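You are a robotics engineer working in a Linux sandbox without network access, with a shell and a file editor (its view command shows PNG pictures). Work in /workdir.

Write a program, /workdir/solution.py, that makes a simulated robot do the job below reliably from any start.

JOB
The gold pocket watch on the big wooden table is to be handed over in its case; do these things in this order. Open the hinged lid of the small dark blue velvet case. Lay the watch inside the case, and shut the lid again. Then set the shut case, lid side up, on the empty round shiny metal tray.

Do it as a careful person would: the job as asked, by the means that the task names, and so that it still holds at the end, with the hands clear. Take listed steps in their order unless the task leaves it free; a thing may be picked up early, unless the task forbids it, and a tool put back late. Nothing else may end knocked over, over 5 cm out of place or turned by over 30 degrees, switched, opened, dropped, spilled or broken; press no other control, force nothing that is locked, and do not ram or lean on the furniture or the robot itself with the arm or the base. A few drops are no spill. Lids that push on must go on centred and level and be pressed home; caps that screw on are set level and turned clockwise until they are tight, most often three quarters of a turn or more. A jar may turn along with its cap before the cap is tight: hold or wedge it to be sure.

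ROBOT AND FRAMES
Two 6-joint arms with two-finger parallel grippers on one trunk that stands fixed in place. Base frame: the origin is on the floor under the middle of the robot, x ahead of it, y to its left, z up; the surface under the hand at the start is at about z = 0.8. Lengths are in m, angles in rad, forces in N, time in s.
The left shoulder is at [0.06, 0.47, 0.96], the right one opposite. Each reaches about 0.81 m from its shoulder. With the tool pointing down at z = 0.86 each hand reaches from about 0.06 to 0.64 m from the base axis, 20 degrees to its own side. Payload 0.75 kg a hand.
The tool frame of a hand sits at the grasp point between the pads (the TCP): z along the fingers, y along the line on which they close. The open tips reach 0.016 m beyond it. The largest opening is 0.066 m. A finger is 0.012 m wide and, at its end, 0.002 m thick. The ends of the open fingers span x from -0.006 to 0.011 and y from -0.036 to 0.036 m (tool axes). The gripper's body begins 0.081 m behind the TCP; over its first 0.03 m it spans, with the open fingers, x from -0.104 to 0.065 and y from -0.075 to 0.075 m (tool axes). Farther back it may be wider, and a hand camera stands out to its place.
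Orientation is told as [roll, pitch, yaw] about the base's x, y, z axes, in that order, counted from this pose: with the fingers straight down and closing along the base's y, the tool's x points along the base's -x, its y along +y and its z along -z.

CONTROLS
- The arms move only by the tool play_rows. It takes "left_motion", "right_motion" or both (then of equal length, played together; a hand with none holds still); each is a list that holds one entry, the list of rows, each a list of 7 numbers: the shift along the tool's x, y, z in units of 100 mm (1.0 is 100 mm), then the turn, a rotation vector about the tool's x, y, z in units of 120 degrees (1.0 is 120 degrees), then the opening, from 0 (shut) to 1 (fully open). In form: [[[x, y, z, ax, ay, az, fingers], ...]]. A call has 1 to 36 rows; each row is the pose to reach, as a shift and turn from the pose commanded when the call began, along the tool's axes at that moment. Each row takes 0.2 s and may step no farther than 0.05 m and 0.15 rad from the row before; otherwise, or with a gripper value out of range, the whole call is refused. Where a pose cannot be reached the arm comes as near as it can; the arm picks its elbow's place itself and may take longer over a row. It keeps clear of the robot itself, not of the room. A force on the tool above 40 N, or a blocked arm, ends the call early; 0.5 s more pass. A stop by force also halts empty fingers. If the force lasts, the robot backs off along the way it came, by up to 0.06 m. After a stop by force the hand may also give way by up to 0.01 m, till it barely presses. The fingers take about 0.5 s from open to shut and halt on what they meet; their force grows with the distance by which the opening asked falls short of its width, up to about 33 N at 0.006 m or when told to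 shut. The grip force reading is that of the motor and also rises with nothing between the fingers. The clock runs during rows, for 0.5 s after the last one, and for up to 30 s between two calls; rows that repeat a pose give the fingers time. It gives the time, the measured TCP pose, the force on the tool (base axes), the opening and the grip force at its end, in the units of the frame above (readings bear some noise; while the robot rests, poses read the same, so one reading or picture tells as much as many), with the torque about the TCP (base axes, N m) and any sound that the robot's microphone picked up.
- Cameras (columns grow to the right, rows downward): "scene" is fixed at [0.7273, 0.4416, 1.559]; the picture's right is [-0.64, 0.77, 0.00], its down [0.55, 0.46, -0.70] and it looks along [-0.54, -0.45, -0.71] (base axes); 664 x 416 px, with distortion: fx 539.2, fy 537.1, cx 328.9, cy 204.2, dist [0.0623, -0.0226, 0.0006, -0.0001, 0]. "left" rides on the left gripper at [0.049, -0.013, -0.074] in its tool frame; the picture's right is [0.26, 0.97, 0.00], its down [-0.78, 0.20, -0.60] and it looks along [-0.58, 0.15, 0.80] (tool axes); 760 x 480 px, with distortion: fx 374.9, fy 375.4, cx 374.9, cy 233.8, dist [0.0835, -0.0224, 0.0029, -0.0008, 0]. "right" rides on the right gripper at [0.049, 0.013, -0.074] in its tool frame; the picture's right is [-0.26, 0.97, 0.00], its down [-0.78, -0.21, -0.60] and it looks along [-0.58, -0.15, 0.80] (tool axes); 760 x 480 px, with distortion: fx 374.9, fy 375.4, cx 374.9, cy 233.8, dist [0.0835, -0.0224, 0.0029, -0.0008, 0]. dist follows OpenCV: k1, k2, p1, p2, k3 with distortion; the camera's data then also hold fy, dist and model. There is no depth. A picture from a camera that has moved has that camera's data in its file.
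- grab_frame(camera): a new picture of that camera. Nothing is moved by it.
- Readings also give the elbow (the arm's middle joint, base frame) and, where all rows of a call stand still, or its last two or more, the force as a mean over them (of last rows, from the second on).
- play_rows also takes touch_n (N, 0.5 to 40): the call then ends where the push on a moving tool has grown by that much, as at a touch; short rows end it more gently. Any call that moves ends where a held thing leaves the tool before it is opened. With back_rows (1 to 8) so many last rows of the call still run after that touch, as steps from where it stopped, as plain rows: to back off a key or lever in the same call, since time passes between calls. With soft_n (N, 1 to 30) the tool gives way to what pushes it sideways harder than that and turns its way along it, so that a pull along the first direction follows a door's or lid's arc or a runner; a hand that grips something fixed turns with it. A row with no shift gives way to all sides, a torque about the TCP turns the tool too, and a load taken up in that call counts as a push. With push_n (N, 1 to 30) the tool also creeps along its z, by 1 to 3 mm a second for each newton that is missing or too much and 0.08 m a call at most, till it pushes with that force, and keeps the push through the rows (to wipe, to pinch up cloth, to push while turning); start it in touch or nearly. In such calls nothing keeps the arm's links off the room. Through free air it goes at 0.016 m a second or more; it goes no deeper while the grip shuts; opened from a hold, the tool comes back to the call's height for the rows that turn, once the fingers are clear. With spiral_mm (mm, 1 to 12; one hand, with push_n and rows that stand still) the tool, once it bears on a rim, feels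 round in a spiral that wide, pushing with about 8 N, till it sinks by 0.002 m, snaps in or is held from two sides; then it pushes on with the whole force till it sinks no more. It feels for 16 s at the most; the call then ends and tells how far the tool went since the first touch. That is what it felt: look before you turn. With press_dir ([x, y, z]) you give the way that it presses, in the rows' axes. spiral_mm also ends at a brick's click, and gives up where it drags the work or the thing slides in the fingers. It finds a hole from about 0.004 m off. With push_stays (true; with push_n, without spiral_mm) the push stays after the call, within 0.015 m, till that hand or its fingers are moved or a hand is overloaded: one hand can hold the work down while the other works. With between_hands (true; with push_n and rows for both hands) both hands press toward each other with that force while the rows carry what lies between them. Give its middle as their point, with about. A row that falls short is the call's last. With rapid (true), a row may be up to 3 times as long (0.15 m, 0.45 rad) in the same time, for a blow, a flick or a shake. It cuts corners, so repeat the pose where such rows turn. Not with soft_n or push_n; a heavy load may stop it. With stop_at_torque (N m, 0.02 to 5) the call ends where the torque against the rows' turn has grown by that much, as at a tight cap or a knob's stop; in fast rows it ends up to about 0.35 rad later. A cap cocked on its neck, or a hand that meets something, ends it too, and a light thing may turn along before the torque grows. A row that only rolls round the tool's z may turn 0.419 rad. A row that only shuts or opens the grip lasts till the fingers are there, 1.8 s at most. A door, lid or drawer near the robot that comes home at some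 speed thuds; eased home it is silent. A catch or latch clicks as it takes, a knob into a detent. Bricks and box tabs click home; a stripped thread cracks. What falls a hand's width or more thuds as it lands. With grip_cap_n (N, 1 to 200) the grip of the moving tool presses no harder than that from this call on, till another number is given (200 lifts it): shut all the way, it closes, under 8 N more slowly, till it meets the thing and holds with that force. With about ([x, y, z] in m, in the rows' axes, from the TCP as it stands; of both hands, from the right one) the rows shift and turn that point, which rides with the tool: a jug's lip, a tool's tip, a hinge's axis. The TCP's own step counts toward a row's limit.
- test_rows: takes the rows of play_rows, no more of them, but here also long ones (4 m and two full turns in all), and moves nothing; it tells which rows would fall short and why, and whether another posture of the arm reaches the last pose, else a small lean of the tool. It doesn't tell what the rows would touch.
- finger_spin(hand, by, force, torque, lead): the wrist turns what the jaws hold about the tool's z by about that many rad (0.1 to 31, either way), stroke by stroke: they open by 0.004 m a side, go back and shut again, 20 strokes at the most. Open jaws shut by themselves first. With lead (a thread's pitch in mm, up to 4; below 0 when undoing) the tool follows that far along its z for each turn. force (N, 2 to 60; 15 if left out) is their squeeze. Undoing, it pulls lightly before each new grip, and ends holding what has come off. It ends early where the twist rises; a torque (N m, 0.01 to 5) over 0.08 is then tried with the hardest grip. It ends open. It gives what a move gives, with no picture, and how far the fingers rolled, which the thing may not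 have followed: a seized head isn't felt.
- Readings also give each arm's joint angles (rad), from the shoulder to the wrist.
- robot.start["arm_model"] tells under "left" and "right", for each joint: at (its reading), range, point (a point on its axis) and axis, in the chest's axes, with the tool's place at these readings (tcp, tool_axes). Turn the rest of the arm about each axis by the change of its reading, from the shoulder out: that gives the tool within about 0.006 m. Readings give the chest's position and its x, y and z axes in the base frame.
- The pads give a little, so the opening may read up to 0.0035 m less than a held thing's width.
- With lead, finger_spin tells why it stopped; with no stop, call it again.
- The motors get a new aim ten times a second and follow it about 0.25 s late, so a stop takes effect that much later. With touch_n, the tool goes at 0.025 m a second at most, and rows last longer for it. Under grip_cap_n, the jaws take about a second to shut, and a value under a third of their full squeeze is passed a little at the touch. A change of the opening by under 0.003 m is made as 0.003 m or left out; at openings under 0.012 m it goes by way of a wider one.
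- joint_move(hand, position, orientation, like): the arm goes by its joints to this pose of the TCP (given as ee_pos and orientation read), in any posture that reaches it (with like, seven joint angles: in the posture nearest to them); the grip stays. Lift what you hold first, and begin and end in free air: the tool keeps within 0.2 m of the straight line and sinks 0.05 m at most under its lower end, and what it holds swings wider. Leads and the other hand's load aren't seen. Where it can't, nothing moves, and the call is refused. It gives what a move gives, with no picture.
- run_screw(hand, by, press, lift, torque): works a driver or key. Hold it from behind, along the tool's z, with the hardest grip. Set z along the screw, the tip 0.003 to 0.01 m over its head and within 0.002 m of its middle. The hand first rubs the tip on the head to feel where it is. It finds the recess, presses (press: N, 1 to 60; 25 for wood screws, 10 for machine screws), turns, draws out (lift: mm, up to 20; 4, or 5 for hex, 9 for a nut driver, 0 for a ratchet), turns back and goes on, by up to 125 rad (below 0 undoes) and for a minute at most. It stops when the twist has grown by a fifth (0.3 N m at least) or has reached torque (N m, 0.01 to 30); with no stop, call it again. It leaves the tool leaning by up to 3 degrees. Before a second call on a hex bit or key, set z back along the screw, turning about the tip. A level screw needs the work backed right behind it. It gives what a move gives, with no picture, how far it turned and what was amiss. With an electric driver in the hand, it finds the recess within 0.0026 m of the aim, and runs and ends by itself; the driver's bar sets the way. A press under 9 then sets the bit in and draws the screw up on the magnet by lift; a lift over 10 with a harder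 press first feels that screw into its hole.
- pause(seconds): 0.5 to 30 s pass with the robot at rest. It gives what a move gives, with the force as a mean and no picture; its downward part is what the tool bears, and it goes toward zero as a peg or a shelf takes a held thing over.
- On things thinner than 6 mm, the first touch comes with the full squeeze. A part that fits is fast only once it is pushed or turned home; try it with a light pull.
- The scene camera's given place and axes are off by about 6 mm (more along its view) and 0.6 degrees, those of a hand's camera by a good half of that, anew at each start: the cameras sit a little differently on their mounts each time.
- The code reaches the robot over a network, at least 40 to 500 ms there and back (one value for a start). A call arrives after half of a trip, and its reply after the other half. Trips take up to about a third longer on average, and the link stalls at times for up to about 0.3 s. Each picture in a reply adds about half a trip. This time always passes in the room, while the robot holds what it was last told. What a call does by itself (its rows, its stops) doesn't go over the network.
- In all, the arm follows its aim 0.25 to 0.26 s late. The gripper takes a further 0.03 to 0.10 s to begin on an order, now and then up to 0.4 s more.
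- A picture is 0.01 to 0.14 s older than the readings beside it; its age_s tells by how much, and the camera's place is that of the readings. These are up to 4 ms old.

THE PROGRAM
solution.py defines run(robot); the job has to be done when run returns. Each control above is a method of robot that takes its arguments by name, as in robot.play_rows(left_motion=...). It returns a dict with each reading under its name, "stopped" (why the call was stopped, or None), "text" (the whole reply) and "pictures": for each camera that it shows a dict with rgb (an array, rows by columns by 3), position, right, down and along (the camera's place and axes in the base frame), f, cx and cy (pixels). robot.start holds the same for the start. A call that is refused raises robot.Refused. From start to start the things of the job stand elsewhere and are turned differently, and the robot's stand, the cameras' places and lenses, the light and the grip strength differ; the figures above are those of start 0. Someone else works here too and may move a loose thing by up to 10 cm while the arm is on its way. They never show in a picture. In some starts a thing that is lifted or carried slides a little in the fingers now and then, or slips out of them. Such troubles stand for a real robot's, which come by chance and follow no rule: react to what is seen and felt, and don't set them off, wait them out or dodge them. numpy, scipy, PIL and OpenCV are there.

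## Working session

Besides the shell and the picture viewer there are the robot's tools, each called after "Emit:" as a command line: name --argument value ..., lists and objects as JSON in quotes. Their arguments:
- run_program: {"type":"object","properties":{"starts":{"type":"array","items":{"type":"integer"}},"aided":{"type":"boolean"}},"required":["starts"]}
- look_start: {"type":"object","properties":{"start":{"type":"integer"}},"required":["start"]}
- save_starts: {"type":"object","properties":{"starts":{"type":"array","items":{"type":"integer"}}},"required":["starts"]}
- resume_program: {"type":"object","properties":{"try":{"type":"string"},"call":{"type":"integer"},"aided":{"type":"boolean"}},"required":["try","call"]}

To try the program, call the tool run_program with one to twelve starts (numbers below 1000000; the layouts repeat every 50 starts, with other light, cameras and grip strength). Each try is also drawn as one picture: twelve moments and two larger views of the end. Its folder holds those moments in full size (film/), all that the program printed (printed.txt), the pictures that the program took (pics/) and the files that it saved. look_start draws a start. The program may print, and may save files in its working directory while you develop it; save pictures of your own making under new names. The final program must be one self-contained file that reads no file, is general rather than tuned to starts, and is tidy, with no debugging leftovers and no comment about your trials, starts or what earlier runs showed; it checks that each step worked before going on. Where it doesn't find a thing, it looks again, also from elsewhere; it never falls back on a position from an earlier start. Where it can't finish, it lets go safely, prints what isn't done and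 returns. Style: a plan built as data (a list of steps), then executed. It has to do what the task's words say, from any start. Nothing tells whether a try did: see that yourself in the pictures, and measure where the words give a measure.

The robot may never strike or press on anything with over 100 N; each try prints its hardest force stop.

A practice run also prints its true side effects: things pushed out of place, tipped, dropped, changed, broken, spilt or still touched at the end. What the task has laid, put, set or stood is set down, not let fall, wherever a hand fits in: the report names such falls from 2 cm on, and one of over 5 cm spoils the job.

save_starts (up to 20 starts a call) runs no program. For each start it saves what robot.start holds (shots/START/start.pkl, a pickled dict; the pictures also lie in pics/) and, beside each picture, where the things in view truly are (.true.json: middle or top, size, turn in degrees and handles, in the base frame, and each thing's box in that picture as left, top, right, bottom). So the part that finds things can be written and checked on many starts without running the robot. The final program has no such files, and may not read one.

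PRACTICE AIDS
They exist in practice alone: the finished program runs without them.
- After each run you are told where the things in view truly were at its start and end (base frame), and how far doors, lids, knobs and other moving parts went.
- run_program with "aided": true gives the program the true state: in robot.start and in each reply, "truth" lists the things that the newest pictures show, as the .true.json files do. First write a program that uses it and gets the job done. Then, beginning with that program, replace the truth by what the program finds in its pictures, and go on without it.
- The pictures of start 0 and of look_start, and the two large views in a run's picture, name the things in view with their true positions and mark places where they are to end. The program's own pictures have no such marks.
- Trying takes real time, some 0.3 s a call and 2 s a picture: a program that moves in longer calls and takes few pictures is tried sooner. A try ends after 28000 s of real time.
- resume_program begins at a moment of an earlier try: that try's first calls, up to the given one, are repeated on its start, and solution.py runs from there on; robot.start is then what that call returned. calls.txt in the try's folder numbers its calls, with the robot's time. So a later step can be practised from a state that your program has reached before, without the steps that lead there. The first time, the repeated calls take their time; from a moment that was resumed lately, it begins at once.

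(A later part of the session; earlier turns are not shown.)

```bash
cd /workdir && cat src/c_see.py
```

```text
# ---------------------------------------------------------------- pictures

def camera_pose(picture):
    axes = np.c_[picture["right"], picture["down"], picture["along"]]
    return Pose(picture["position"], Rotation.from_matrix(axes).as_matrix())


def sphere_points(count):
    height = 1 - (2 * np.arange(count) + 1) / count
    angle = 2.39996 * np.arange(count)
    ring = np.sqrt(1 - height ** 2)
    return np.r_[vectors(ring * np.cos(angle), ring * np.sin(angle), height), np.eye(3), -np.eye(3)]


def rounded_box(low, high, radius, count=300):
    ball = sphere_points(count)
    return np.where(ball > 0, np.array(high) - radius, np.array(low) + radius) + radius * ball


def finger_edges(width):
    """Points on the fingers' outline near the tips, with the edges' directions and outsides."""
    samples = []
    for side in (-1, 1):
        for back in np.linspace(0.002, 0.028, 14):
            samples.append([[0.0075 + 0.205 * back, side * (width / 2 + 0.0009 + 0.417 * back), TIP[2] - back],
                            [0.205, side * 0.417, -1], [1, side, 0]])
            samples.append([[-0.0025 - 0.339 * back, side * (width / 2 - 0.0004 + 0.088 * back), TIP[2] - back],
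                            [-0.339, side * 0.088, -1], [-1, -0.3 * side, 0]])
        for x in np.linspace(-0.001, 0.006, 8):
            samples.append([[x, side * (width / 2 - 0.0004), TIP[2]], [1, 0, 0], [0, -side, 1]])
    return np.array(samples, float).transpose(1, 0, 2)


def finger_wedge(width, side, count=8):
    return np.array([[x, side * (width / 2 + y), TIP[2] - back]
                     for back in np.linspace(0, 0.065, count)
                     for x in (0.0075 + 0.205 * back, -0.0025 - 0.339 * back)
                     for y in (-0.0004, 0.0009 + 0.417 * back)])


def finger_bodies(width):
    """Convex parts that cover the fingers, in the tool frame."""
    roots = [np.array([[x, side * (width / 2 + y), TIP[2] - back]
                       for back, x in ((0.047, 0.0), (0.047, 0.018), (0.054, 0.026), (0.07, 0.026), (0.07, 0.0))
                       for y in (0.003, 0.015, 0.027)]) for side in (-1, 1)]
    return [finger_wedge(width, -1), finger_wedge(width, 1)] + roots


def arm_bodies(arm):
    """Convex parts that cover an arm, in the base frame."""
    tool, ball = arm.pose, sphere_points(20)
    shoulder, elbow, wrist = arm.chain(arm.q)[2][[1, 2, 4]]
    palm = rounded_box([-0.11, -0.08, -0.19], [0.075, 0.08, -0.065], 0.02, 20)
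    return ([tool.apply(body) for body in finger_bodies(arm.width) + [palm]]
            + [np.r_[shoulder + 0.08 * ball, elbow + 0.07 * ball], np.r_[elbow + 0.06 * ball, wrist + 0.06 * ball]])


class View:
    """A picture, and where its camera is for given values of its block of the belief."""

    def __init__(self, picture, arm=None):
        self.image = picture["rgb"].astype(np.float32)
        self.size = np.array(self.image.shape[1::-1])
        self.focal = np.array([picture["f"], picture["fy"]])
        self.centre = np.array([picture["cx"], picture["cy"]])
        self.distortion = np.array(picture["dist"], float)
        self.hidden = np.zeros(self.image.shape[:2], np.uint8)
        if arm is None:
            self.block, self.error_map = "scene", np.eye(6)
            self.carrier, self.mount = camera_pose(picture), Pose(np.zeros(3), np.eye(3))
            return
        self.block = arm.side
        self.carrier = camera_pose(picture) @ arm.given_mount.inverse()
        self.error_map = arm.error_map(self.carrier, arm.chain(arm.q)[1])
        if arm.mount is None and arm.width > 0.05:
            arm.mount = find_mount(self, arm)
        self.mount = arm.mount or arm.given_mount
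        for body in finger_bodies(arm.width):
            self.hide(self.project(self.mount.local(body)))

    def hide(self, pixels, margin=4):
        hull = cv2.convexHull(np.clip(pixels, -3000, 3000).astype(np.int32))
        cv2.fillConvexPoly(self.hidden, hull, 1)
        cv2.polylines(self.hidden, [hull], True, 1, 2 * margin + 1)

    def camera(self, belief):
        return self.carrier.nudged(self.error_map @ belief[self.block]) @ self.mount

    def project(self, points):
        """Pixels of points given in the camera's frame."""
        flat = points[..., :2] / np.maximum(points[..., 2:], 0.005)
        x, y = np.moveaxis(np.clip(flat, -1.3, 1.3), -1, 0)
        k1, k2, p1, p2, k3 = self.distortion
        r2 = np.minimum(x * x + y * y, 1.8)
        bent = flat * (1 + r2 * (k1 + r2 * (k2 + r2 * k3)))[..., None]
        bent += vectors(2 * p1 * x * y + p2 * (r2 + 2 * x * x), p1 * (r2 + 2 * y * y) + 2 * p2 * x * y)
        return bent * self.focal + self.centre

    def pixels(self, belief, points):
        """Pixels of points given in the base frame."""
        return self.project(self.camera(belief).local(points))

    def on_plane(self, belief, pixel, height):
        """The point at that height which shows at a pixel."""
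        camera = self.camera(belief)
        ray = np.r_[(pixel - self.centre) / self.focal, 1.0]
        for _ in range(4):
            ray[:2] += (pixel - self.project(ray)) / self.focal
        ray = camera.R @ ray
        return camera.p + ray * (height - camera.p[2]) / min(ray[2], -1e-3)

    def shows(self, pixels):
        inside = np.all((pixels > 3) & (pixels < self.size - 4), axis=-1)
        nearest = np.clip(np.round(pixels), 0, self.size - 1).astype(int)
        return inside & (self.hidden[nearest[..., 1], nearest[..., 0]] == 0)

    def colours(self, pixels):
        grid = np.array(pixels, np.float32, ndmin=3)
        found = cv2.remap(self.image, grid, None, cv2.INTER_LINEAR, borderMode=cv2.BORDER_REPLICATE)
        return found if pixels.ndim == 3 else found[0]

    def from_above(self, belief, height, cell):
        """A grid over the table at that height: its points, their colours and which of them show."""
        points = table_grid(cell) + height * UP
        pixels = self.pixels(belief, points)
        return points, self.colours(pixels), self.shows(pixels)

    def profiles(self, pixels, normals, reach):
        """Colours across edges, every half of a normal's length, smoothed along the edges."""
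        offsets = np.arange(-reach, reach + 0.1, 0.5)
        across = pixels[:, None] + offsets[None, :, None] * normals[:, None]
        along = (normals[:, ::-1] * [-1, 1])[:, None]
        return offsets, np.mean([self.colours(across + k * along) for k in (-1.5, -0.5, 0.5, 1.5)], axis=0)


GRID_CORNER = np.array([0.05, -0.65])


def table_grid(cell):
    return vectors(np.arange(GRID_CORNER[0], 0.8, cell)[:, None], np.arange(GRID_CORNER[1], 0.65, cell), TABLE)


def blueness(colours):
    """Over 0.15 on the velvet, and below nought on wood, metal and gold."""
    return np.log((colours[..., 2] + 4) / (colours[..., 1] + 4))


def redness(colours):
    """About 0.5 on the wood, less where it shines, and less again on anything grey."""
    return np.log((colours[..., 0] + 4) / (colours[..., 1] + 4))


def peak_offsets(offsets, slope, score):
    """The middle of the slope's peak nearest to the best score, for each profile."""
    near = np.abs(offsets - offsets[score.argmax(axis=1)][:, None]) <= 1.6
    weight = slope * near
    return (weight * offsets).sum(axis=1) / (weight.sum(axis=1) + 1e-9)


def find_mount(view, arm):
    """Where the hand's camera truly sits, from the open fingers in its picture, or None."""
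    points, directions, outsides = finger_edges(arm.width)
    stiffness = 1 / np.array([0.003] * 3 + [0.0035] * 3) ** 2
    twist = np.zeros(6)

    def pixels_of(places, change=0.0):
        return view.project(arm.given_mount.nudged(twist + change).local(places))

    for reach in (28, 20, 14, 9, 6, 4, 3, 3):
        pixels = pixels_of(points)
        normals = (pixels_of(points + 1e-4 * directions) - pixels)[:, ::-1] * [-1, 1]
        normals /= norm(normals, axis=1)[:, None]
        normals *= np.sign(dot(pixels_of(points + 1e-4 * outsides) - pixels, normals))[:, None]
        offsets, colours = view.profiles(pixels, normals, reach)
        slope = np.maximum(colours[:, 2:, 0] - colours[:, :-2, 0], 0)
        miss = peak_offsets(offsets[1:-1], slope, slope)
        weight = (slope.max(axis=1) > 8) / (1 + (4 * miss / reach) ** 2)
        rates = np.array([dot(pixels_of(points, step) - pixels, normals) / 1e-6 for step in 1e-6 * np.eye(6)]).T
        twist = twist + np.linalg.solve(rates.T @ (rates * weight[:, None]) + np.diag(stiffness),
                                        rates.T @ (weight * miss) - stiffness * twist)
    good = (np.abs(miss) < 0.7) & (weight > 0)
    if good.mean() > 0.85 and good[np.abs(points[:, 2] - TIP[2]) < 1e-6].mean() > 0.75:
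        return arm.given_mount.nudged(twist)
    return None


# ---------------------------------------------------------------- how the things look

def hull_samples(points, pixels, spacing=4):
    """Points along the outline of a convex body, the outward normals there, and the outline."""
    order = cv2.convexHull(pixels.astype(np.float32), returnPoints=False).ravel()
    corners, places = pixels[np.r_[order, order[0]]], points[np.r_[order, order[0]]]
    sides = np.diff(corners, axis=0)
    along = np.r_[0, np.cumsum(norm(sides, axis=1))]
    count = int(np.clip(along[-1] / spacing, 24, 200))
    marks = (np.arange(count) + 0.5) * along[-1] / count
    side = np.searchsorted(along, marks) - 1
    normals = sides[side, ::-1] * [1, -1] / norm(sides[side], axis=1)[:, None]
    normals *= np.sign(dot(corners[side] - corners.mean(axis=0), normals))[:, None]
    samples = np.array([np.interp(marks, along, coordinate) for coordinate in places.T]).T
    return samples, normals, corners.astype(np.float32)


def depth_inside(outline, pixels):
    return np.array([cv2.pointPolygonTest(outline, (float(u), float(v)), True) for u, v in pixels])


def ring_mean(layer, shown, inner, outer):
    """The mean of what shows of a layer between two radii (in cells) round each cell.

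    Of a layer of vectors, it is the mean of their outward parts. Where little shows it is nan.
    """
    span = np.arange(-int(outer), int(outer) + 1)
    offsets = vectors(span[:, None], span)
    distance = norm(offsets, axis=-1)
    ring = (distance >= inner) & (distance < outer)

    def summed(values, kernel):
        return cv2.filter2D((values * shown).astype(np.float32), -1, kernel / ring.sum(),
                            borderType=cv2.BORDER_CONSTANT)

    if layer.ndim == 2:
        total = summed(layer, ring)
    else:
        total = sum(summed(layer[..., k], ring * offsets[..., k] / np.maximum(distance, 1)) for k in range(2))
    cover = summed(1.0, ring)
    return total / np.where(cover > 0.45, cover, np.nan)


def best_points(points, score, least):
    """The few points on the table with the highest scores."""
    score = np.where(points[..., 0] > 0.19, np.nan_to_num(score), 0.0)
    found, least = [], max(least, 0.75 * score.max())
    while score.max() > least and len(found) < 3:
        found.append(points[np.unravel_index(score.argmax(), score.shape)])
        score[norm(points - found[-1], axis=-1) < 0.06] = 0.0
    return found


class CaseModel:
    """The outline of the blue base and lid against whatever is behind them."""

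    name = "case"
    coarseness = 0.0
    BASE = rounded_box([*-CASE_HALF, 0], [*CASE_HALF, BASE_HEIGHT], 0.0016)
    LID = rounded_box([*-CASE_HALF, BASE_HEIGHT], [*CASE_HALF, LID_TOP], 0.0054)
    TAB_BOX = rounded_box(TAB - TAB_HALF, TAB + TAB_HALF, 0.0005, 8)
    PARTS = [np.c_[part, np.full(len(part), on_lid)] for part, on_lid in ((BASE, 0), (LID, 1), (TAB_BOX, 1))]

    @staticmethod
    def place(values, points):
        """Points come as x, y, z and a flag for those on the lid."""
        lifted = lid_frame(values[6]).apply(points[:, :3])
        return thing_pose(values).apply(np.where(points[:, 3:] > 0, lifted, points[:, :3]))

    def bodies(self, values):
        return [self.place(values, part) for part in self.PARTS]

    def samples(self, values, project):
        base, lid, tab = [hull_samples(part, project(self.place(values, part))) for part in self.PARTS]
        points, normals = [], []
        for own, other in ((base, lid), (lid, base)):
            pixels = project(self.place(values, own[0]))
            free = (depth_inside(other[2], pixels) < 0) & (depth_inside(tab[2], pixels) < -3)
            points.append(own[0][free])
            normals.append(own[1][free])
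        return np.concatenate(points), np.concatenate(normals)

    @staticmethod
    def edges(inner, outer, before, after):
        """The slope and the plausibility of an edge, from the colours far and near to either side."""
        warmth = np.array([1.0, 0.0, -0.6])
        blue = blueness(inner)
        plausible = (blue > 0.06) & (blueness(outer) < np.minimum(blue - 0.15, 0.05)) & ((outer - inner) @ warmth > 5)
        return (after - before) @ warmth, plausible

    def silhouette(self, view, belief, values):
        mask = np.zeros_like(view.hidden)
        for body in self.bodies(values)[:2]:
            pixels = np.clip(view.pixels(belief, body[::4]), -3000, 3000)
            cv2.fillConvexPoly(mask, cv2.convexHull(np.round(pixels).astype(np.int32)), 1)
        return mask & (1 - view.hidden)

    def guesses(self, view, belief):
        """The poses whose silhouettes best cover the largest dark blue patches."""
        smooth = cv2.GaussianBlur(view.image, (0, 0), 1.0)
        blue = (blueness(smooth) > 0.08) & (redness(smooth) > -0.2)
        blue = cv2.morphologyEx(blue.astype(np.uint8), cv2.MORPH_CLOSE, np.ones((7, 7))) & (1 - view.hidden)
        count, labels, sizes, middles = cv2.connectedComponentsWithStats(blue)
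        level = TABLE + LID_TOP / 2
        patches = [(label, view.on_plane(belief, middles[label], level))
                   for label in 1 + np.argsort(-sizes[1:, 4]) if sizes[label, 4] > 150]
        patches = [(label, middle) for label, middle in patches if 0.15 < middle[0] < 0.75 and abs(middle[1]) < 0.6]
        lids = [belief.lid] + [lid for lid in (0.0, LID_OPEN) if abs(lid - belief.lid) > 0.2]
        rated = []
        for label, middle in patches[:3]:
            patch = (labels == label).astype(np.uint8)
            for lid in lids:
                for yaw in np.radians(np.arange(0, 180 if abs(lid) < 0.1 else 360, 15)):
                    values = np.array([*middle[:2], TABLE, 0.0, 0.0, yaw, lid])
                    moments = cv2.moments(self.silhouette(view, belief, values))
                    pixel = np.array([moments["m10"], moments["m01"]]) / max(moments["m00"], 1)
                    values[:2] += np.clip(middle - view.on_plane(belief, pixel, level), -0.08, 0.08)[:2]
                    mask = self.silhouette(view, belief, values)
                    overlap = np.count_nonzero(mask & patch) / np.count_nonzero(mask | patch)
                    rated.append((overlap, values[:6] if lid == belief.lid else values))
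        return [values for overlap, values in sorted(rated, key=lambda pair: -pair[0])[:3] if overlap > 0.45]

    def facing(self, view, belief):
        """The yaw, where the picture tells which side the tab is on; else None."""
        values = belief["case"]
        if values[6] > 0.3:
            return values[5]
        case = thing_pose(values)
        side = np.sign(case.local(view.camera(belief).p)[0])
        spots = TAB + [[ahead, aside, 0.0] for ahead in (-0.001, 0.001, 0.003) for aside in (-0.005, 0.0, 0.005)]
        pixels = view.pixels(belief, case.apply(spots * [side, 1, 1]))
        corners = view.pixels(belief, np.concatenate(self.bodies(values)[:2]))
        telling = view.shows(pixels) & (depth_inside(cv2.convexHull(corners.astype(np.float32)), pixels) > 2)
        golden = (blueness(view.colours(pixels)) < -0.05)[telling]
        if len(golden) < 3 or 0.1 < golden.mean() < 0.4:
            return None
        return values[5] + (0.0 if (side > 0) == (golden.mean() >= 0.4) else np.pi)


class RoundModel:
    """A thing that is known by one circle."""

    CIRCLE = BODY = None

    @staticmethod
    def place(values, points):
        return thing_pose(values).apply(points)

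    def bodies(self, values):
        return [self.place(values, self.BODY)]

    def samples(self, values, project):
        return hull_samples(self.CIRCLE, project(self.place(values, self.CIRCLE)))[:2]

    def facing(self, view, belief):
        return None


class WatchModel(RoundModel):
    """The rim of the white dial."""

    name = "watch"
    coarseness = 0.0
    CIRCLE = circle(DIAL_RADIUS, WATCH_HEIGHT, 96)
    BODY = np.r_[circle(DIAL_RADIUS, 0.0), circle(WATCH_RADIUS, WATCH_HEIGHT / 2), circle(DIAL_RADIUS, WATCH_HEIGHT)]
    RING = BOW + circle(BOW_RADIUS, 0.0, 12)

    def bodies(self, values):
        return [self.place(values, self.BODY), self.place(values, self.RING)]

    @staticmethod
    def edges(inner, outer, before, after):
        plausible = (inner[..., 2] > np.maximum(0.62 * inner[..., 0], 85)) & (outer[..., 2] < 0.8 * inner[..., 2])
        return before[..., 2] - after[..., 2], plausible

    @staticmethod
    def guesses(view, belief):
        cell = 0.0015
        points, colours, shown = view.from_above(belief, WATCH_HEIGHT, cell)
        white = colours.min(axis=-1) / 255
        score = ring_mean(white, shown, 0, 0.017 / cell) - ring_mean(white, shown, 0.023 / cell, 0.028 / cell)
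        return [np.array([x, y, TABLE, 0.0, 0.0, belief["watch"][5]]) for x, y, _ in best_points(points, score, 0.25)]

    def facing(self, view, belief):
        """The yaw, from the bow and from the long hand that points at it; None where unclear."""
        values = belief["watch"]
        angles = np.radians(np.arange(0, 360, 2))

        def around(points):
            """The colours at these points with the watch turned to each angle, and which of them show."""
            turned = placed(vectors(0.0, 0.0, 0.0, angles[:, None]), np.c_[points, np.zeros((len(points), 2))])
            pixels = view.pixels(belief, self.place(values, turned[..., :3]))
            return np.log(view.colours(pixels) + 10), view.shows(pixels)

        def standing_out(evidence):
            evidence = cv2.GaussianBlur(np.tile(evidence, 3)[None], (0, 0), 0.8)[0, len(angles):-len(angles)]
            evidence = evidence - np.median(evidence)
            return evidence / (1.5 * np.median(np.abs(evidence)) + 0.1 * np.abs(evidence).max() + 1e-3)

        hand, shown = around(vectors(np.linspace(0.005, 0.0135, 12), 0.0, WATCH_HEIGHT))
        shade = hand.sum(axis=-1)
        dark = ((np.roll(shade, 9, axis=0) + np.roll(shade, -9, axis=0)) / 2 - shade)
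        dark *= shown & np.roll(shown, 9, axis=0) & np.roll(shown, -9, axis=0)
        hands = dark[:, 6:].mean(axis=1) + 0.5 * (dark[:, :6].mean(axis=1) + np.roll(dark[:, :6].mean(axis=1), 57))
        outer_half = circle(1.0, 0.0, 16)[np.r_[0:6, 11:16]]
        (hole, _), (ring, shown), (beyond, _) = [around(BOW + radius * outer_half) for radius in (0.003, 0.0064, 0.0098)]
        ridge = np.maximum(np.minimum(ring - hole, ring - beyond), np.minimum(hole - ring, beyond - ring))
        score = standing_out(hands) + 0.6 * standing_out((ridge.max(axis=-1) * shown).mean(axis=1))
        best = score.argmax()
        rival = score[np.abs(wrap(angles - angles[best])) > 0.4].max()
        return values[5] + angles[best] if score[best] > max(4.5, 1.5 * rival) else None


class TrayModel(RoundModel):
    """The grey rim against the wood."""

    name = "tray"
    coarseness = 0.0035
    CIRCLE = np.r_[circle(TRAY_RADIUS - 0.001, TRAY_RIM, 96), circle(TRAY_RADIUS - 0.005, 0.003, 96)]
    BODY = np.r_[circle(TRAY_RADIUS, 0.0), circle(TRAY_RADIUS, TRAY_RIM)]

    @staticmethod
    def edges(inner, outer, before, after):
        rise = redness(outer) - redness(inner)
        plausible = (rise > 0.06) & (redness(inner) < 0.45) & (blueness(inner) < 0.1) & (blueness(outer) < -0.05)
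        return 30 * (redness(after) - redness(before) + 0.3 * rise), plausible

    @staticmethod
    def guesses(view, belief):
        """Circles of the tray's size round which it gets redder, and within which it is grey."""
        cell = 0.003
        points, colours, shown = view.from_above(belief, TRAY_RIM, cell)
        slope = vectors(*np.gradient(cv2.GaussianBlur(redness(colours), (0, 0), 1.8)))
        slope /= norm(slope, axis=-1)[..., None] + 0.008
        coloured = (blueness(colours) < -0.7) | (redness(colours) < -0.12) | (redness(colours) > 0.44)
        unlike = 1.5 * coloured + 0.3 * (colours.min(axis=-1) > 170)
        score = (ring_mean(slope, shown, 0.090 / cell, 0.100 / cell) - ring_mean(unlike, shown, 0, 0.085 / cell))
        return [np.array([x, y, TABLE, 0.0, 0.0, 0.0]) for x, y, _ in best_points(points, score, 0.3)]


MODELS = {model.name: model for model in (CaseModel(), WatchModel(), TrayModel())}


class Fit:
    """The belief as it would be after fitting a model to a view, and how well that fits.

    seen is the share of the outline that should show, share how much of that was found, and
    strain how far the belief had to give, in standard deviations.
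    """

    def __init__(self, belief, view, model, leeway, start=None):
        own, thing = belief.index[view.block], belief.index[model.name]
        self.belief = (start or belief).copy()
        self.share = self.seen = self.strain = 0.0
        information = np.linalg.inv(belief.cov)
        scale = view.focal[0] / norm(self.belief[model.name][:3] - view.camera(self.belief).p)
        grain = max(1.0, model.coarseness * scale)
        reaches = [int(r) for r in min(leeway * scale / grain, 70) * 0.7 ** np.arange(12) if r > 4] + [4, 3, 3]
        for reach in reaches:
            state = np.r_[view.error_map @ self.belief[view.block], self.belief[model.name]]

            def pixels_of(points, change=0.0):
                moved = state + change
                camera = view.carrier.nudged(moved[:6]) @ view.mount
                return view.project(camera.local(model.place(moved[6:], points)))

            points, normals = model.samples(state[6:], lambda places: view.pixels(self.belief, places))
            pixels = pixels_of(points)
            shown = view.shows(pixels)
            if shown.sum() < 10:
                return
            points, normals, pixels = points[shown], normals[shown], pixels[shown]
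            offsets, colours = view.profiles(pixels, grain * normals, reach + 3)
            slope, plausible = model.edges(colours[:, :-12], colours[:, 12:], colours[:, 5:-7], colours[:, 7:-5])
            score = slope * plausible
            miss = peak_offsets(offsets[6:-6], np.maximum(slope, 0), score)
            found = (score.max(axis=1) > 1.5) & view.shows(pixels + grain * miss[:, None] * normals)
            rates = np.array([dot(pixels_of(points, step) - pixels, normals) / (1e-6 * grain)
                              for step in 1e-6 * np.eye(len(state))]).T
            design = np.zeros((len(points), len(belief.mean)))
            design[:, own], design[:, thing] = rates[:, :6] @ view.error_map, rates[:, 6:]
            weight = found / (1 + (4 * miss / reach) ** 2) * 6 / reach ** 2 / (1 + 3000 * model.coarseness)
            self.belief.cov = np.linalg.inv(information + design.T @ (design * weight[:, None]))
            self.belief.mean = self.belief.mean + self.belief.cov @ (
                design.T @ (weight * miss) - information @ (self.belief.mean - belief.mean))
        self.belief.cov = (self.belief.cov + self.belief.cov.T) / 2
        change = self.belief.mean - belief.mean
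        self.pixels, self.good = pixels, found & (np.abs(miss) < 1.2)
        self.share, self.seen = self.good.mean(), shown.mean()
        self.strain = np.sqrt(change @ information @ change)
```

```bash
cd /workdir && cat src/d_plan.py src/z_dev.py
```

```text
# ---------------------------------------------------------------- how the things are taken

def case_grips():
    """Across the base, beside the tab, with the hand upright or leaning away from the tab."""
    grips = []
    for end in (-1, 1):
        for away in np.radians([0, 12, 24, 36]):
            for camera_side, flare in ((1, 0.33), (-1, 0.2)):
                if camera_side > 0 or away < 0.45:
                    aside = 0.017 + 0.02 * np.tan(max(flare - away, 0.0))
                    grips.append([0.0, end * aside, 0.005 + 0.005 * np.sin(away),
                                  end * camera_side * np.pi / 2, camera_side * away])
    return np.array(grips)


def watch_grips():
    """Over the middle, with the pads reaching under the widest part and clear of the bow."""
    grips = []
    for heading in np.radians([0, 27, 53, 127, 153, 180, -153, -127, -53, -27]):
        for lean in np.radians([8, 18, 28]):
            height = 0.001 + 0.005 * np.sin(lean)
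            behind = (WATCH_HEIGHT / 2 - height) * np.tan(lean)
            grips.append([-behind * np.cos(heading), -behind * np.sin(heading), height, heading, lean])
    return np.array(grips)


Load = namedtuple("Load", "name width opening force grips stages")
CASE = Load("case", 2 * CASE_HALF[0], FULL_OPENING, 28, case_grips(), (0.07, 0.04))
WATCH = Load("watch", 2 * WATCH_RADIUS, 0.06, 20, watch_grips(), (0.055, 0.02))
RADII = {"case": 0.054, "watch": 0.032, "tray": TRAY_RADIUS}

CRUISE = TABLE + 0.12       # of the empty fingertips
CARRY = TABLE + 0.034       # of the underside of a load
TAB_OPENING = 0.034
TAB_LEAN = np.radians(28)
LID_STROKE = np.radians(56)


def tab_pinch(lowest):
    """The tool's pose on the tab, in the shut lid's frame, for a stroke that goes down to that angle."""
    lean = TAB_LEAN + max(lowest, 0.0)
    return stance_pose([CASE_HALF[0] + 0.002 + 0.005 * abs(np.cos(lean)), 0.0,
                        TAB[2] - 0.003 * np.cos(lean), 0.0, lean])


LID_STANCES = np.array([stance_of(lid_frame(lowest + swing) @ tab_pinch(lowest).backed(distance))
                        for lowest in (0.0, LID_OPEN / 2) for swing in (0.0, LID_OPEN / 2) for distance in (0.0, 0.03)])
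LAYING_STANCES = np.array([[0.0, 0.0, CARRY - TABLE, heading, 0.14] for heading in (-0.15, 0.15)])


def hand_points(opening):
    """Points on the fingers and under the gripper's body, in the tool frame."""
    body = vectors(np.linspace(-0.104, 0.065, 8)[:, None], np.linspace(-0.075, 0.075, 7), -0.081).reshape(-1, 3)
    return np.r_[finger_wedge(opening, -1, 5), finger_wedge(opening, 1, 5), body, [[0.055, 0.0, -0.068]]]


# ---------------------------------------------------------------- the table top

def disc(radius):
    return cv2.getStructuringElement(cv2.MORPH_ELLIPSE, (2 * round(radius / Table.CELL) + 1,) * 2)


class Table:
    """Which parts of the table are bare, and how high the things on the others stand."""

    CELL = 0.0025

    def __init__(self, belief, found):
        self.belief, self.found = belief, found
        self.points = table_grid(self.CELL)
        self.bare = np.zeros(self.points.shape[:2], bool)
        self.clutter = np.zeros(self.bare.shape, np.float32)
        self.edge = 0.0

    def cells(self, points):
        cells = np.round((points[..., :2] - GRID_CORNER) / self.CELL).astype(int)
        cells = np.clip(cells, 0, np.array(self.bare.shape) - 1)
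        return cells[..., 0], cells[..., 1]

    def survey(self, view):
        """What a thing of the job hides counts as bare; what has never shown, as cluttered."""
        _, colours, in_view = view.from_above(self.belief, 0.0, self.CELL)
        for name in self.found:
            for body in MODELS[name].bodies(self.belief[name]):
                view.hide(view.pixels(self.belief, body), 9)
        shown = view.shows(view.pixels(self.belief, self.points))
        colours = cv2.GaussianBlur(colours, (0, 0), 1.0)
        wooden = (redness(colours) > 0.2) & (redness(colours) + 0.6 * blueness(colours) > 0.07) & (blueness(colours) < 0)
        wooden &= colours[..., 0] > 0.5 * np.median(colours[..., 0][wooden & in_view].tolist() or [0])
        self.bare = np.where(shown, wooden, self.bare | in_view)

        solid = cv2.morphologyEx(self.bare.astype(np.uint8), cv2.MORPH_OPEN, disc(0.02))
        middle = solid[:, np.abs(self.points[0, :, 1]) < 0.3]
        self.edge = self.points[int(np.median(middle.argmax(axis=0))), 0, 0]
        covered = (~self.bare & (self.points[..., 0] > self.edge + 0.02)).astype(np.uint8)
        covered = cv2.morphologyEx(cv2.morphologyEx(covered, cv2.MORPH_OPEN, disc(0.003)), cv2.MORPH_CLOSE, disc(0.015))
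        large = cv2.morphologyEx(covered, cv2.MORPH_OPEN, disc(0.045))
        crowded = cv2.morphologyEx(large, cv2.MORPH_CLOSE, disc(0.08))
        self.clutter = np.maximum(0.04 * covered, 0.09 * crowded).astype(np.float32)

    def heights(self, without):
        heights = self.clutter.copy()

        def paint(onto, body):
            corners = cv2.convexHull(np.int32(vectors(*self.cells(body)[::-1])))
            return cv2.fillConvexPoly(onto, corners, float(body[:, 2].max() - TABLE + 0.003))

        for name in self.found - set(without):
            for number, body in enumerate(MODELS[name].bodies(self.belief[name])):
                layer = paint(np.zeros_like(heights), body)
                if (name, number) == ("case", 0):
                    inside = CASE_HALF - CASE_WALL
                    paint(layer, self.belief.pose(name).apply(rounded_box([*-inside, 0], [*inside, 0.003], 0.001, 8)))
                heights = np.maximum(heights, layer)
        return heights

    def clash(self, stances, points, *without):
        """A cost for how deep the tool's points dip into the things on the table, or come near them."""
        heights = self.heights(without)
        spots = np.float32((points - TIP) @ np.swapaxes(stance_axes(stances), -1, -2) + stances[..., None, :3])
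        cells = self.cells(spots)
        return sum(weight * np.maximum(TABLE + cv2.dilate(heights, disc(margin))[cells] - spots[..., 2], 0).max(axis=-1)
                   for margin, weight in ((0.003, 400), (0.015, 60)))

    def free_places(self, name):
        """Places where a thing may be put down, with a cost for nearness to others and to the edge."""
        free = (self.heights([name]) == 0) & (self.points[..., 0] > self.edge + 0.005)
        room = self.CELL * cv2.distanceTransform(free.astype(np.uint8), cv2.DIST_L2, 3) - RADII[name]
        spots = vectors(np.arange(0.26, 0.53, 0.02)[:, None], np.arange(-0.34, 0.35, 0.02), TABLE).reshape(-1, 3)
        spots = spots[room[self.cells(spots)] > 0.006]
        yaws = np.radians(np.arange(0, 360, 20))
        places = np.c_[np.repeat(spots, len(yaws), axis=0), np.tile(yaws, len(spots))]
        return places, 2 * np.maximum(1 - room[self.cells(places)] / 0.05, 0) ** 2


# ---------------------------------------------------------------- choosing hands, grips, places and ways

Move = namedtuple("Move", "cost arm grip place final")


class Planner:
    """A goal is a function of an arm and grips that gives places, and a cost for each place and grip."""

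    RELAY = 3.0

    def __init__(self, belief, arms, table):
        self.belief, self.arms, self.table = belief, arms, table

    def holding_costs(self, arm, load, places, grips, *without):
        stances = placed(places[:, None], grips)
        costs = np.maximum(arm.strain(stances), arm.strain(backed(stances, 0.045))) + 0.5 * grips[:, 4] ** 2
        within = np.isfinite(costs)
        costs[within] += self.table.clash(stances[within], hand_points(load.opening), load.name, *without)
        return costs

    def working_costs(self, arm, places, stances):
        """The cost of taking all these stances at a case at each of these places."""
        stances = placed(places[:, None], stances)
        costs = 1.5 * arm.strain(stances).max(axis=1)
        within = np.isfinite(costs)
        costs[within] += self.table.clash(stances[within], hand_points(TAB_OPENING), "case").max(axis=1)
        return costs

    def bench_costs(self, places):
        """How bad these places of the case are for working its lid and laying the watch in."""
        costs = np.min([self.working_costs(arm, places, np.r_[LID_STANCES, LAYING_STANCES]) for arm in self.arms], axis=0)
        lids = placed(places, np.array([-0.045, 0.0, 0.0, 0.0, 0.0]))
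        return costs + 12 * np.maximum(1 - norm(lids[:, :2] - self.belief["watch"][:2], axis=1) / 0.07, 0)

    def to_bench(self, arm, grips):
        places, crowding = self.table.free_places("case")
        return places, self.holding_costs(arm, CASE, places, grips) + (crowding + self.bench_costs(places))[:, None]

    def to_tray(self, arm, grips):
        shifts = np.repeat(np.r_[np.zeros((1, 3)), circle(0.012, 0.0, 8)], 24, axis=0)
        places = np.c_[self.belief["tray"][:3] + TRAY_FLOOR * UP + shifts, np.resize(np.radians(np.arange(0, 360, 15)), len(shifts))]
        return places, self.holding_costs(arm, CASE, places, grips, "tray") + 60 * norm(shifts, axis=1)[:, None]

    def into_case(self, arm, grips):
        """The bow and the fingers both need the room at the ends; the hand has to clear the lid."""
        skews = np.radians(np.arange(-30, 31, 3))
        bows = np.r_[skews + np.pi / 2, skews - np.pi / 2]
        inside = vectors(0.0, -0.002 * np.sign(bows), CASE_FLOOR, bows, 0.0)
        places = placed(self.belief.place("case"), inside)[:, :4]
        twist = np.abs(wrap(bows[:, None] + grips[:, 3]))
        awkward = 6 * twist ** 2 + 8 * np.maximum(0.5 * twist - grips[:, 4], 0)
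        costs = self.holding_costs(arm, WATCH, places, grips, "case") + np.where(twist < 0.42, awkward, np.inf)
        return places, costs + arm.strain(raised(placed(places[:, None], grips), 0.03))

    def by_relay(self, load, goal):
        """The goal of putting a thing down where the next grip takes it to the true goal."""
        places, crowding = self.table.free_places(load.name)
        onward = np.full(len(places), np.inf)
        for arm in self.arms:
            ends = goal(arm, load.grips)[1].min(axis=0, initial=np.inf)
            able = np.isfinite(ends)
            costs = self.holding_costs(arm, load, places, load.grips[able]) + ends[able]
            onward = np.minimum(onward, costs.min(axis=1, initial=np.inf))
        extra = (crowding + np.minimum(onward, 50) + self.RELAY)[:, None]
        return lambda arm, grips: (places, self.holding_costs(arm, load, places, grips) + extra)

    def best_move(self, load, goal, starts, relay=True):
        """The cheapest move to a goal, or on the way to it. A start is an arm, grips and their costs."""
        source = self.belief.place(load.name)

        def best_for(aim):
            moves = [Move(np.inf, None, None, None, False)]
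            for arm, grips, start_costs in starts:
                able = np.isfinite(start_costs)
                places, costs = aim(arm, grips[able])
                way = 3 * norm(places[:, :2] - source[:2], axis=1) + 0.15 * np.abs(wrap(places[:, 3] - source[3]))
                costs = costs + start_costs[able] + way[:, None]
                if costs.size:
                    place, grip = np.unravel_index(costs.argmin(), costs.shape)
                    moves.append(Move(costs[place, grip], arm, grips[able][grip], places[place], aim is goal))
            return min(moves, key=lambda move: move.cost)

        move = best_for(goal)
        if relay and move.cost > self.RELAY:
            move = min(move, best_for(self.by_relay(load, goal)), key=lambda move: move.cost)
        return move

    def route(self, arm, start, end, points, name):
        """Stances along a low way between two stances, round what stands on the table if need be."""
        vias = vectors(np.arange(0.22, 0.56, 0.04)[:, None], np.arange(-0.4, 0.41, 0.04)).reshape(-1, 2)
        detours = norm(vias - start[:2], axis=1) + norm(vias - end[:2], axis=1) - norm(end[:2] - start[:2])
        vias = np.r_[[(start[:2] + end[:2]) / 2], vias[detours < 0.22]]
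        swing = wrap(end[3] - start[3])
        corners, extras = [], []
        for lift in (0.0, 0.03, 0.075):
            for spin in (swing, swing - np.copysign(2 * np.pi, swing)):
                for early in (0.1, 0.5, 0.9):
                    last = np.r_[end[:3], start[3] + spin, end[4]]
                    between = raised(start + early * (last - start), lift)
                    corners += [[raised(start, lift), np.r_[via, between[2:]], raised(last, lift)] for via in vias]
                    extras += [100 * lift + 0.2 * abs(spin) + 0.1 * abs(early - 0.5)] * len(vias)
        corners, share = np.array(corners), np.linspace(0, 1, 13)[:, None]
        paths = np.concatenate([corners[:, [k]] + share[k:] * (corners[:, [k + 1]] - corners[:, [k]]) for k in (0, 1)], axis=1)
        steps = norm(np.diff(paths[..., :4] * [1, 1, 1, 0.05], axis=1), axis=-1)
        costs = extras + 4 * steps.sum(axis=1) + arm.strain(paths).mean(axis=1)
        costs[np.abs(np.diff(arm.postures(paths)[..., 5], axis=1)).max(axis=1) > 2] = np.inf
        within = np.isfinite(costs)
        if not within.any():
            raise Setback(f"the {arm.side} arm has no way to carry the {name}")
        costs[within] += (self.table.clash(paths[within, 1:], points, name) * steps[within]).sum(axis=1) / 0.03
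        return np.r_[[start], paths[costs.argmin()], [end]]


# ---- DEV
import pickle as _pk, time as _tm
np.set_printoptions(precision=1,suppress=True,linewidth=200)
def TR(r,n):
    for t in r.get('truth') or []:
        if t['name']==n: return t
class Spy:
    def __init__(s,robot): s.r=robot; s.start=robot.start; s.Refused=robot.Refused; s.log=[]; s.last=robot.start; s.n=0
    def __getattr__(s,name):
        def f(**k):
            r=getattr(s.r,name)(**k); s.n+=1
            if 't' in r: s.last=r
            s.truth=r
            s.log.append((name,k,{a:b for a,b in r.items() if a not in('text',)}))
            if r.get('stopped') or 'sound' in r['text'] or 'heard' in r['text']: print('  !',s.n,r.get('stopped'),[l for l in r['text'].split('\n') if 'sound' in l or 'heard' in l])
            return r
        return f
    def save(s): _pk.dump((s.start,s.log),open('log.pkl','wb'))
def tru(spy):
    c=TR(spy.truth,'velvet jewel case');l=TR(spy.truth,'jewel case lid');w=TR(spy.truth,'pocket watch')
    f=lambda t:t and (t['centre'],t['yaw'],t['tilt'])
    return f't={spy.last["t"]} #{spy.n} case {f(c)} lid {l and l["now"]} watch {f(w)}'
_k=[0]
def draw(view,fit,tag):
    im=cv2.cvtColor(view.image.astype('u1'),cv2.COLOR_RGB2BGR)
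    if hasattr(fit,'pixels'):
        for p,g in zip(fit.pixels,fit.good): cv2.circle(im,tuple(np.int32(p*16)),14,(0,255,0) if g else (0,0,255),-1,cv2.LINE_AA,4)
    cs,_=cv2.findContours(view.hidden,cv2.RETR_LIST,cv2.CHAIN_APPROX_SIMPLE);cv2.drawContours(im,cs,-1,(255,128,0),1)
    _k[0]+=1;cv2.imwrite(f'd{_k[0]:02d}_{tag}.jpg',im)
```

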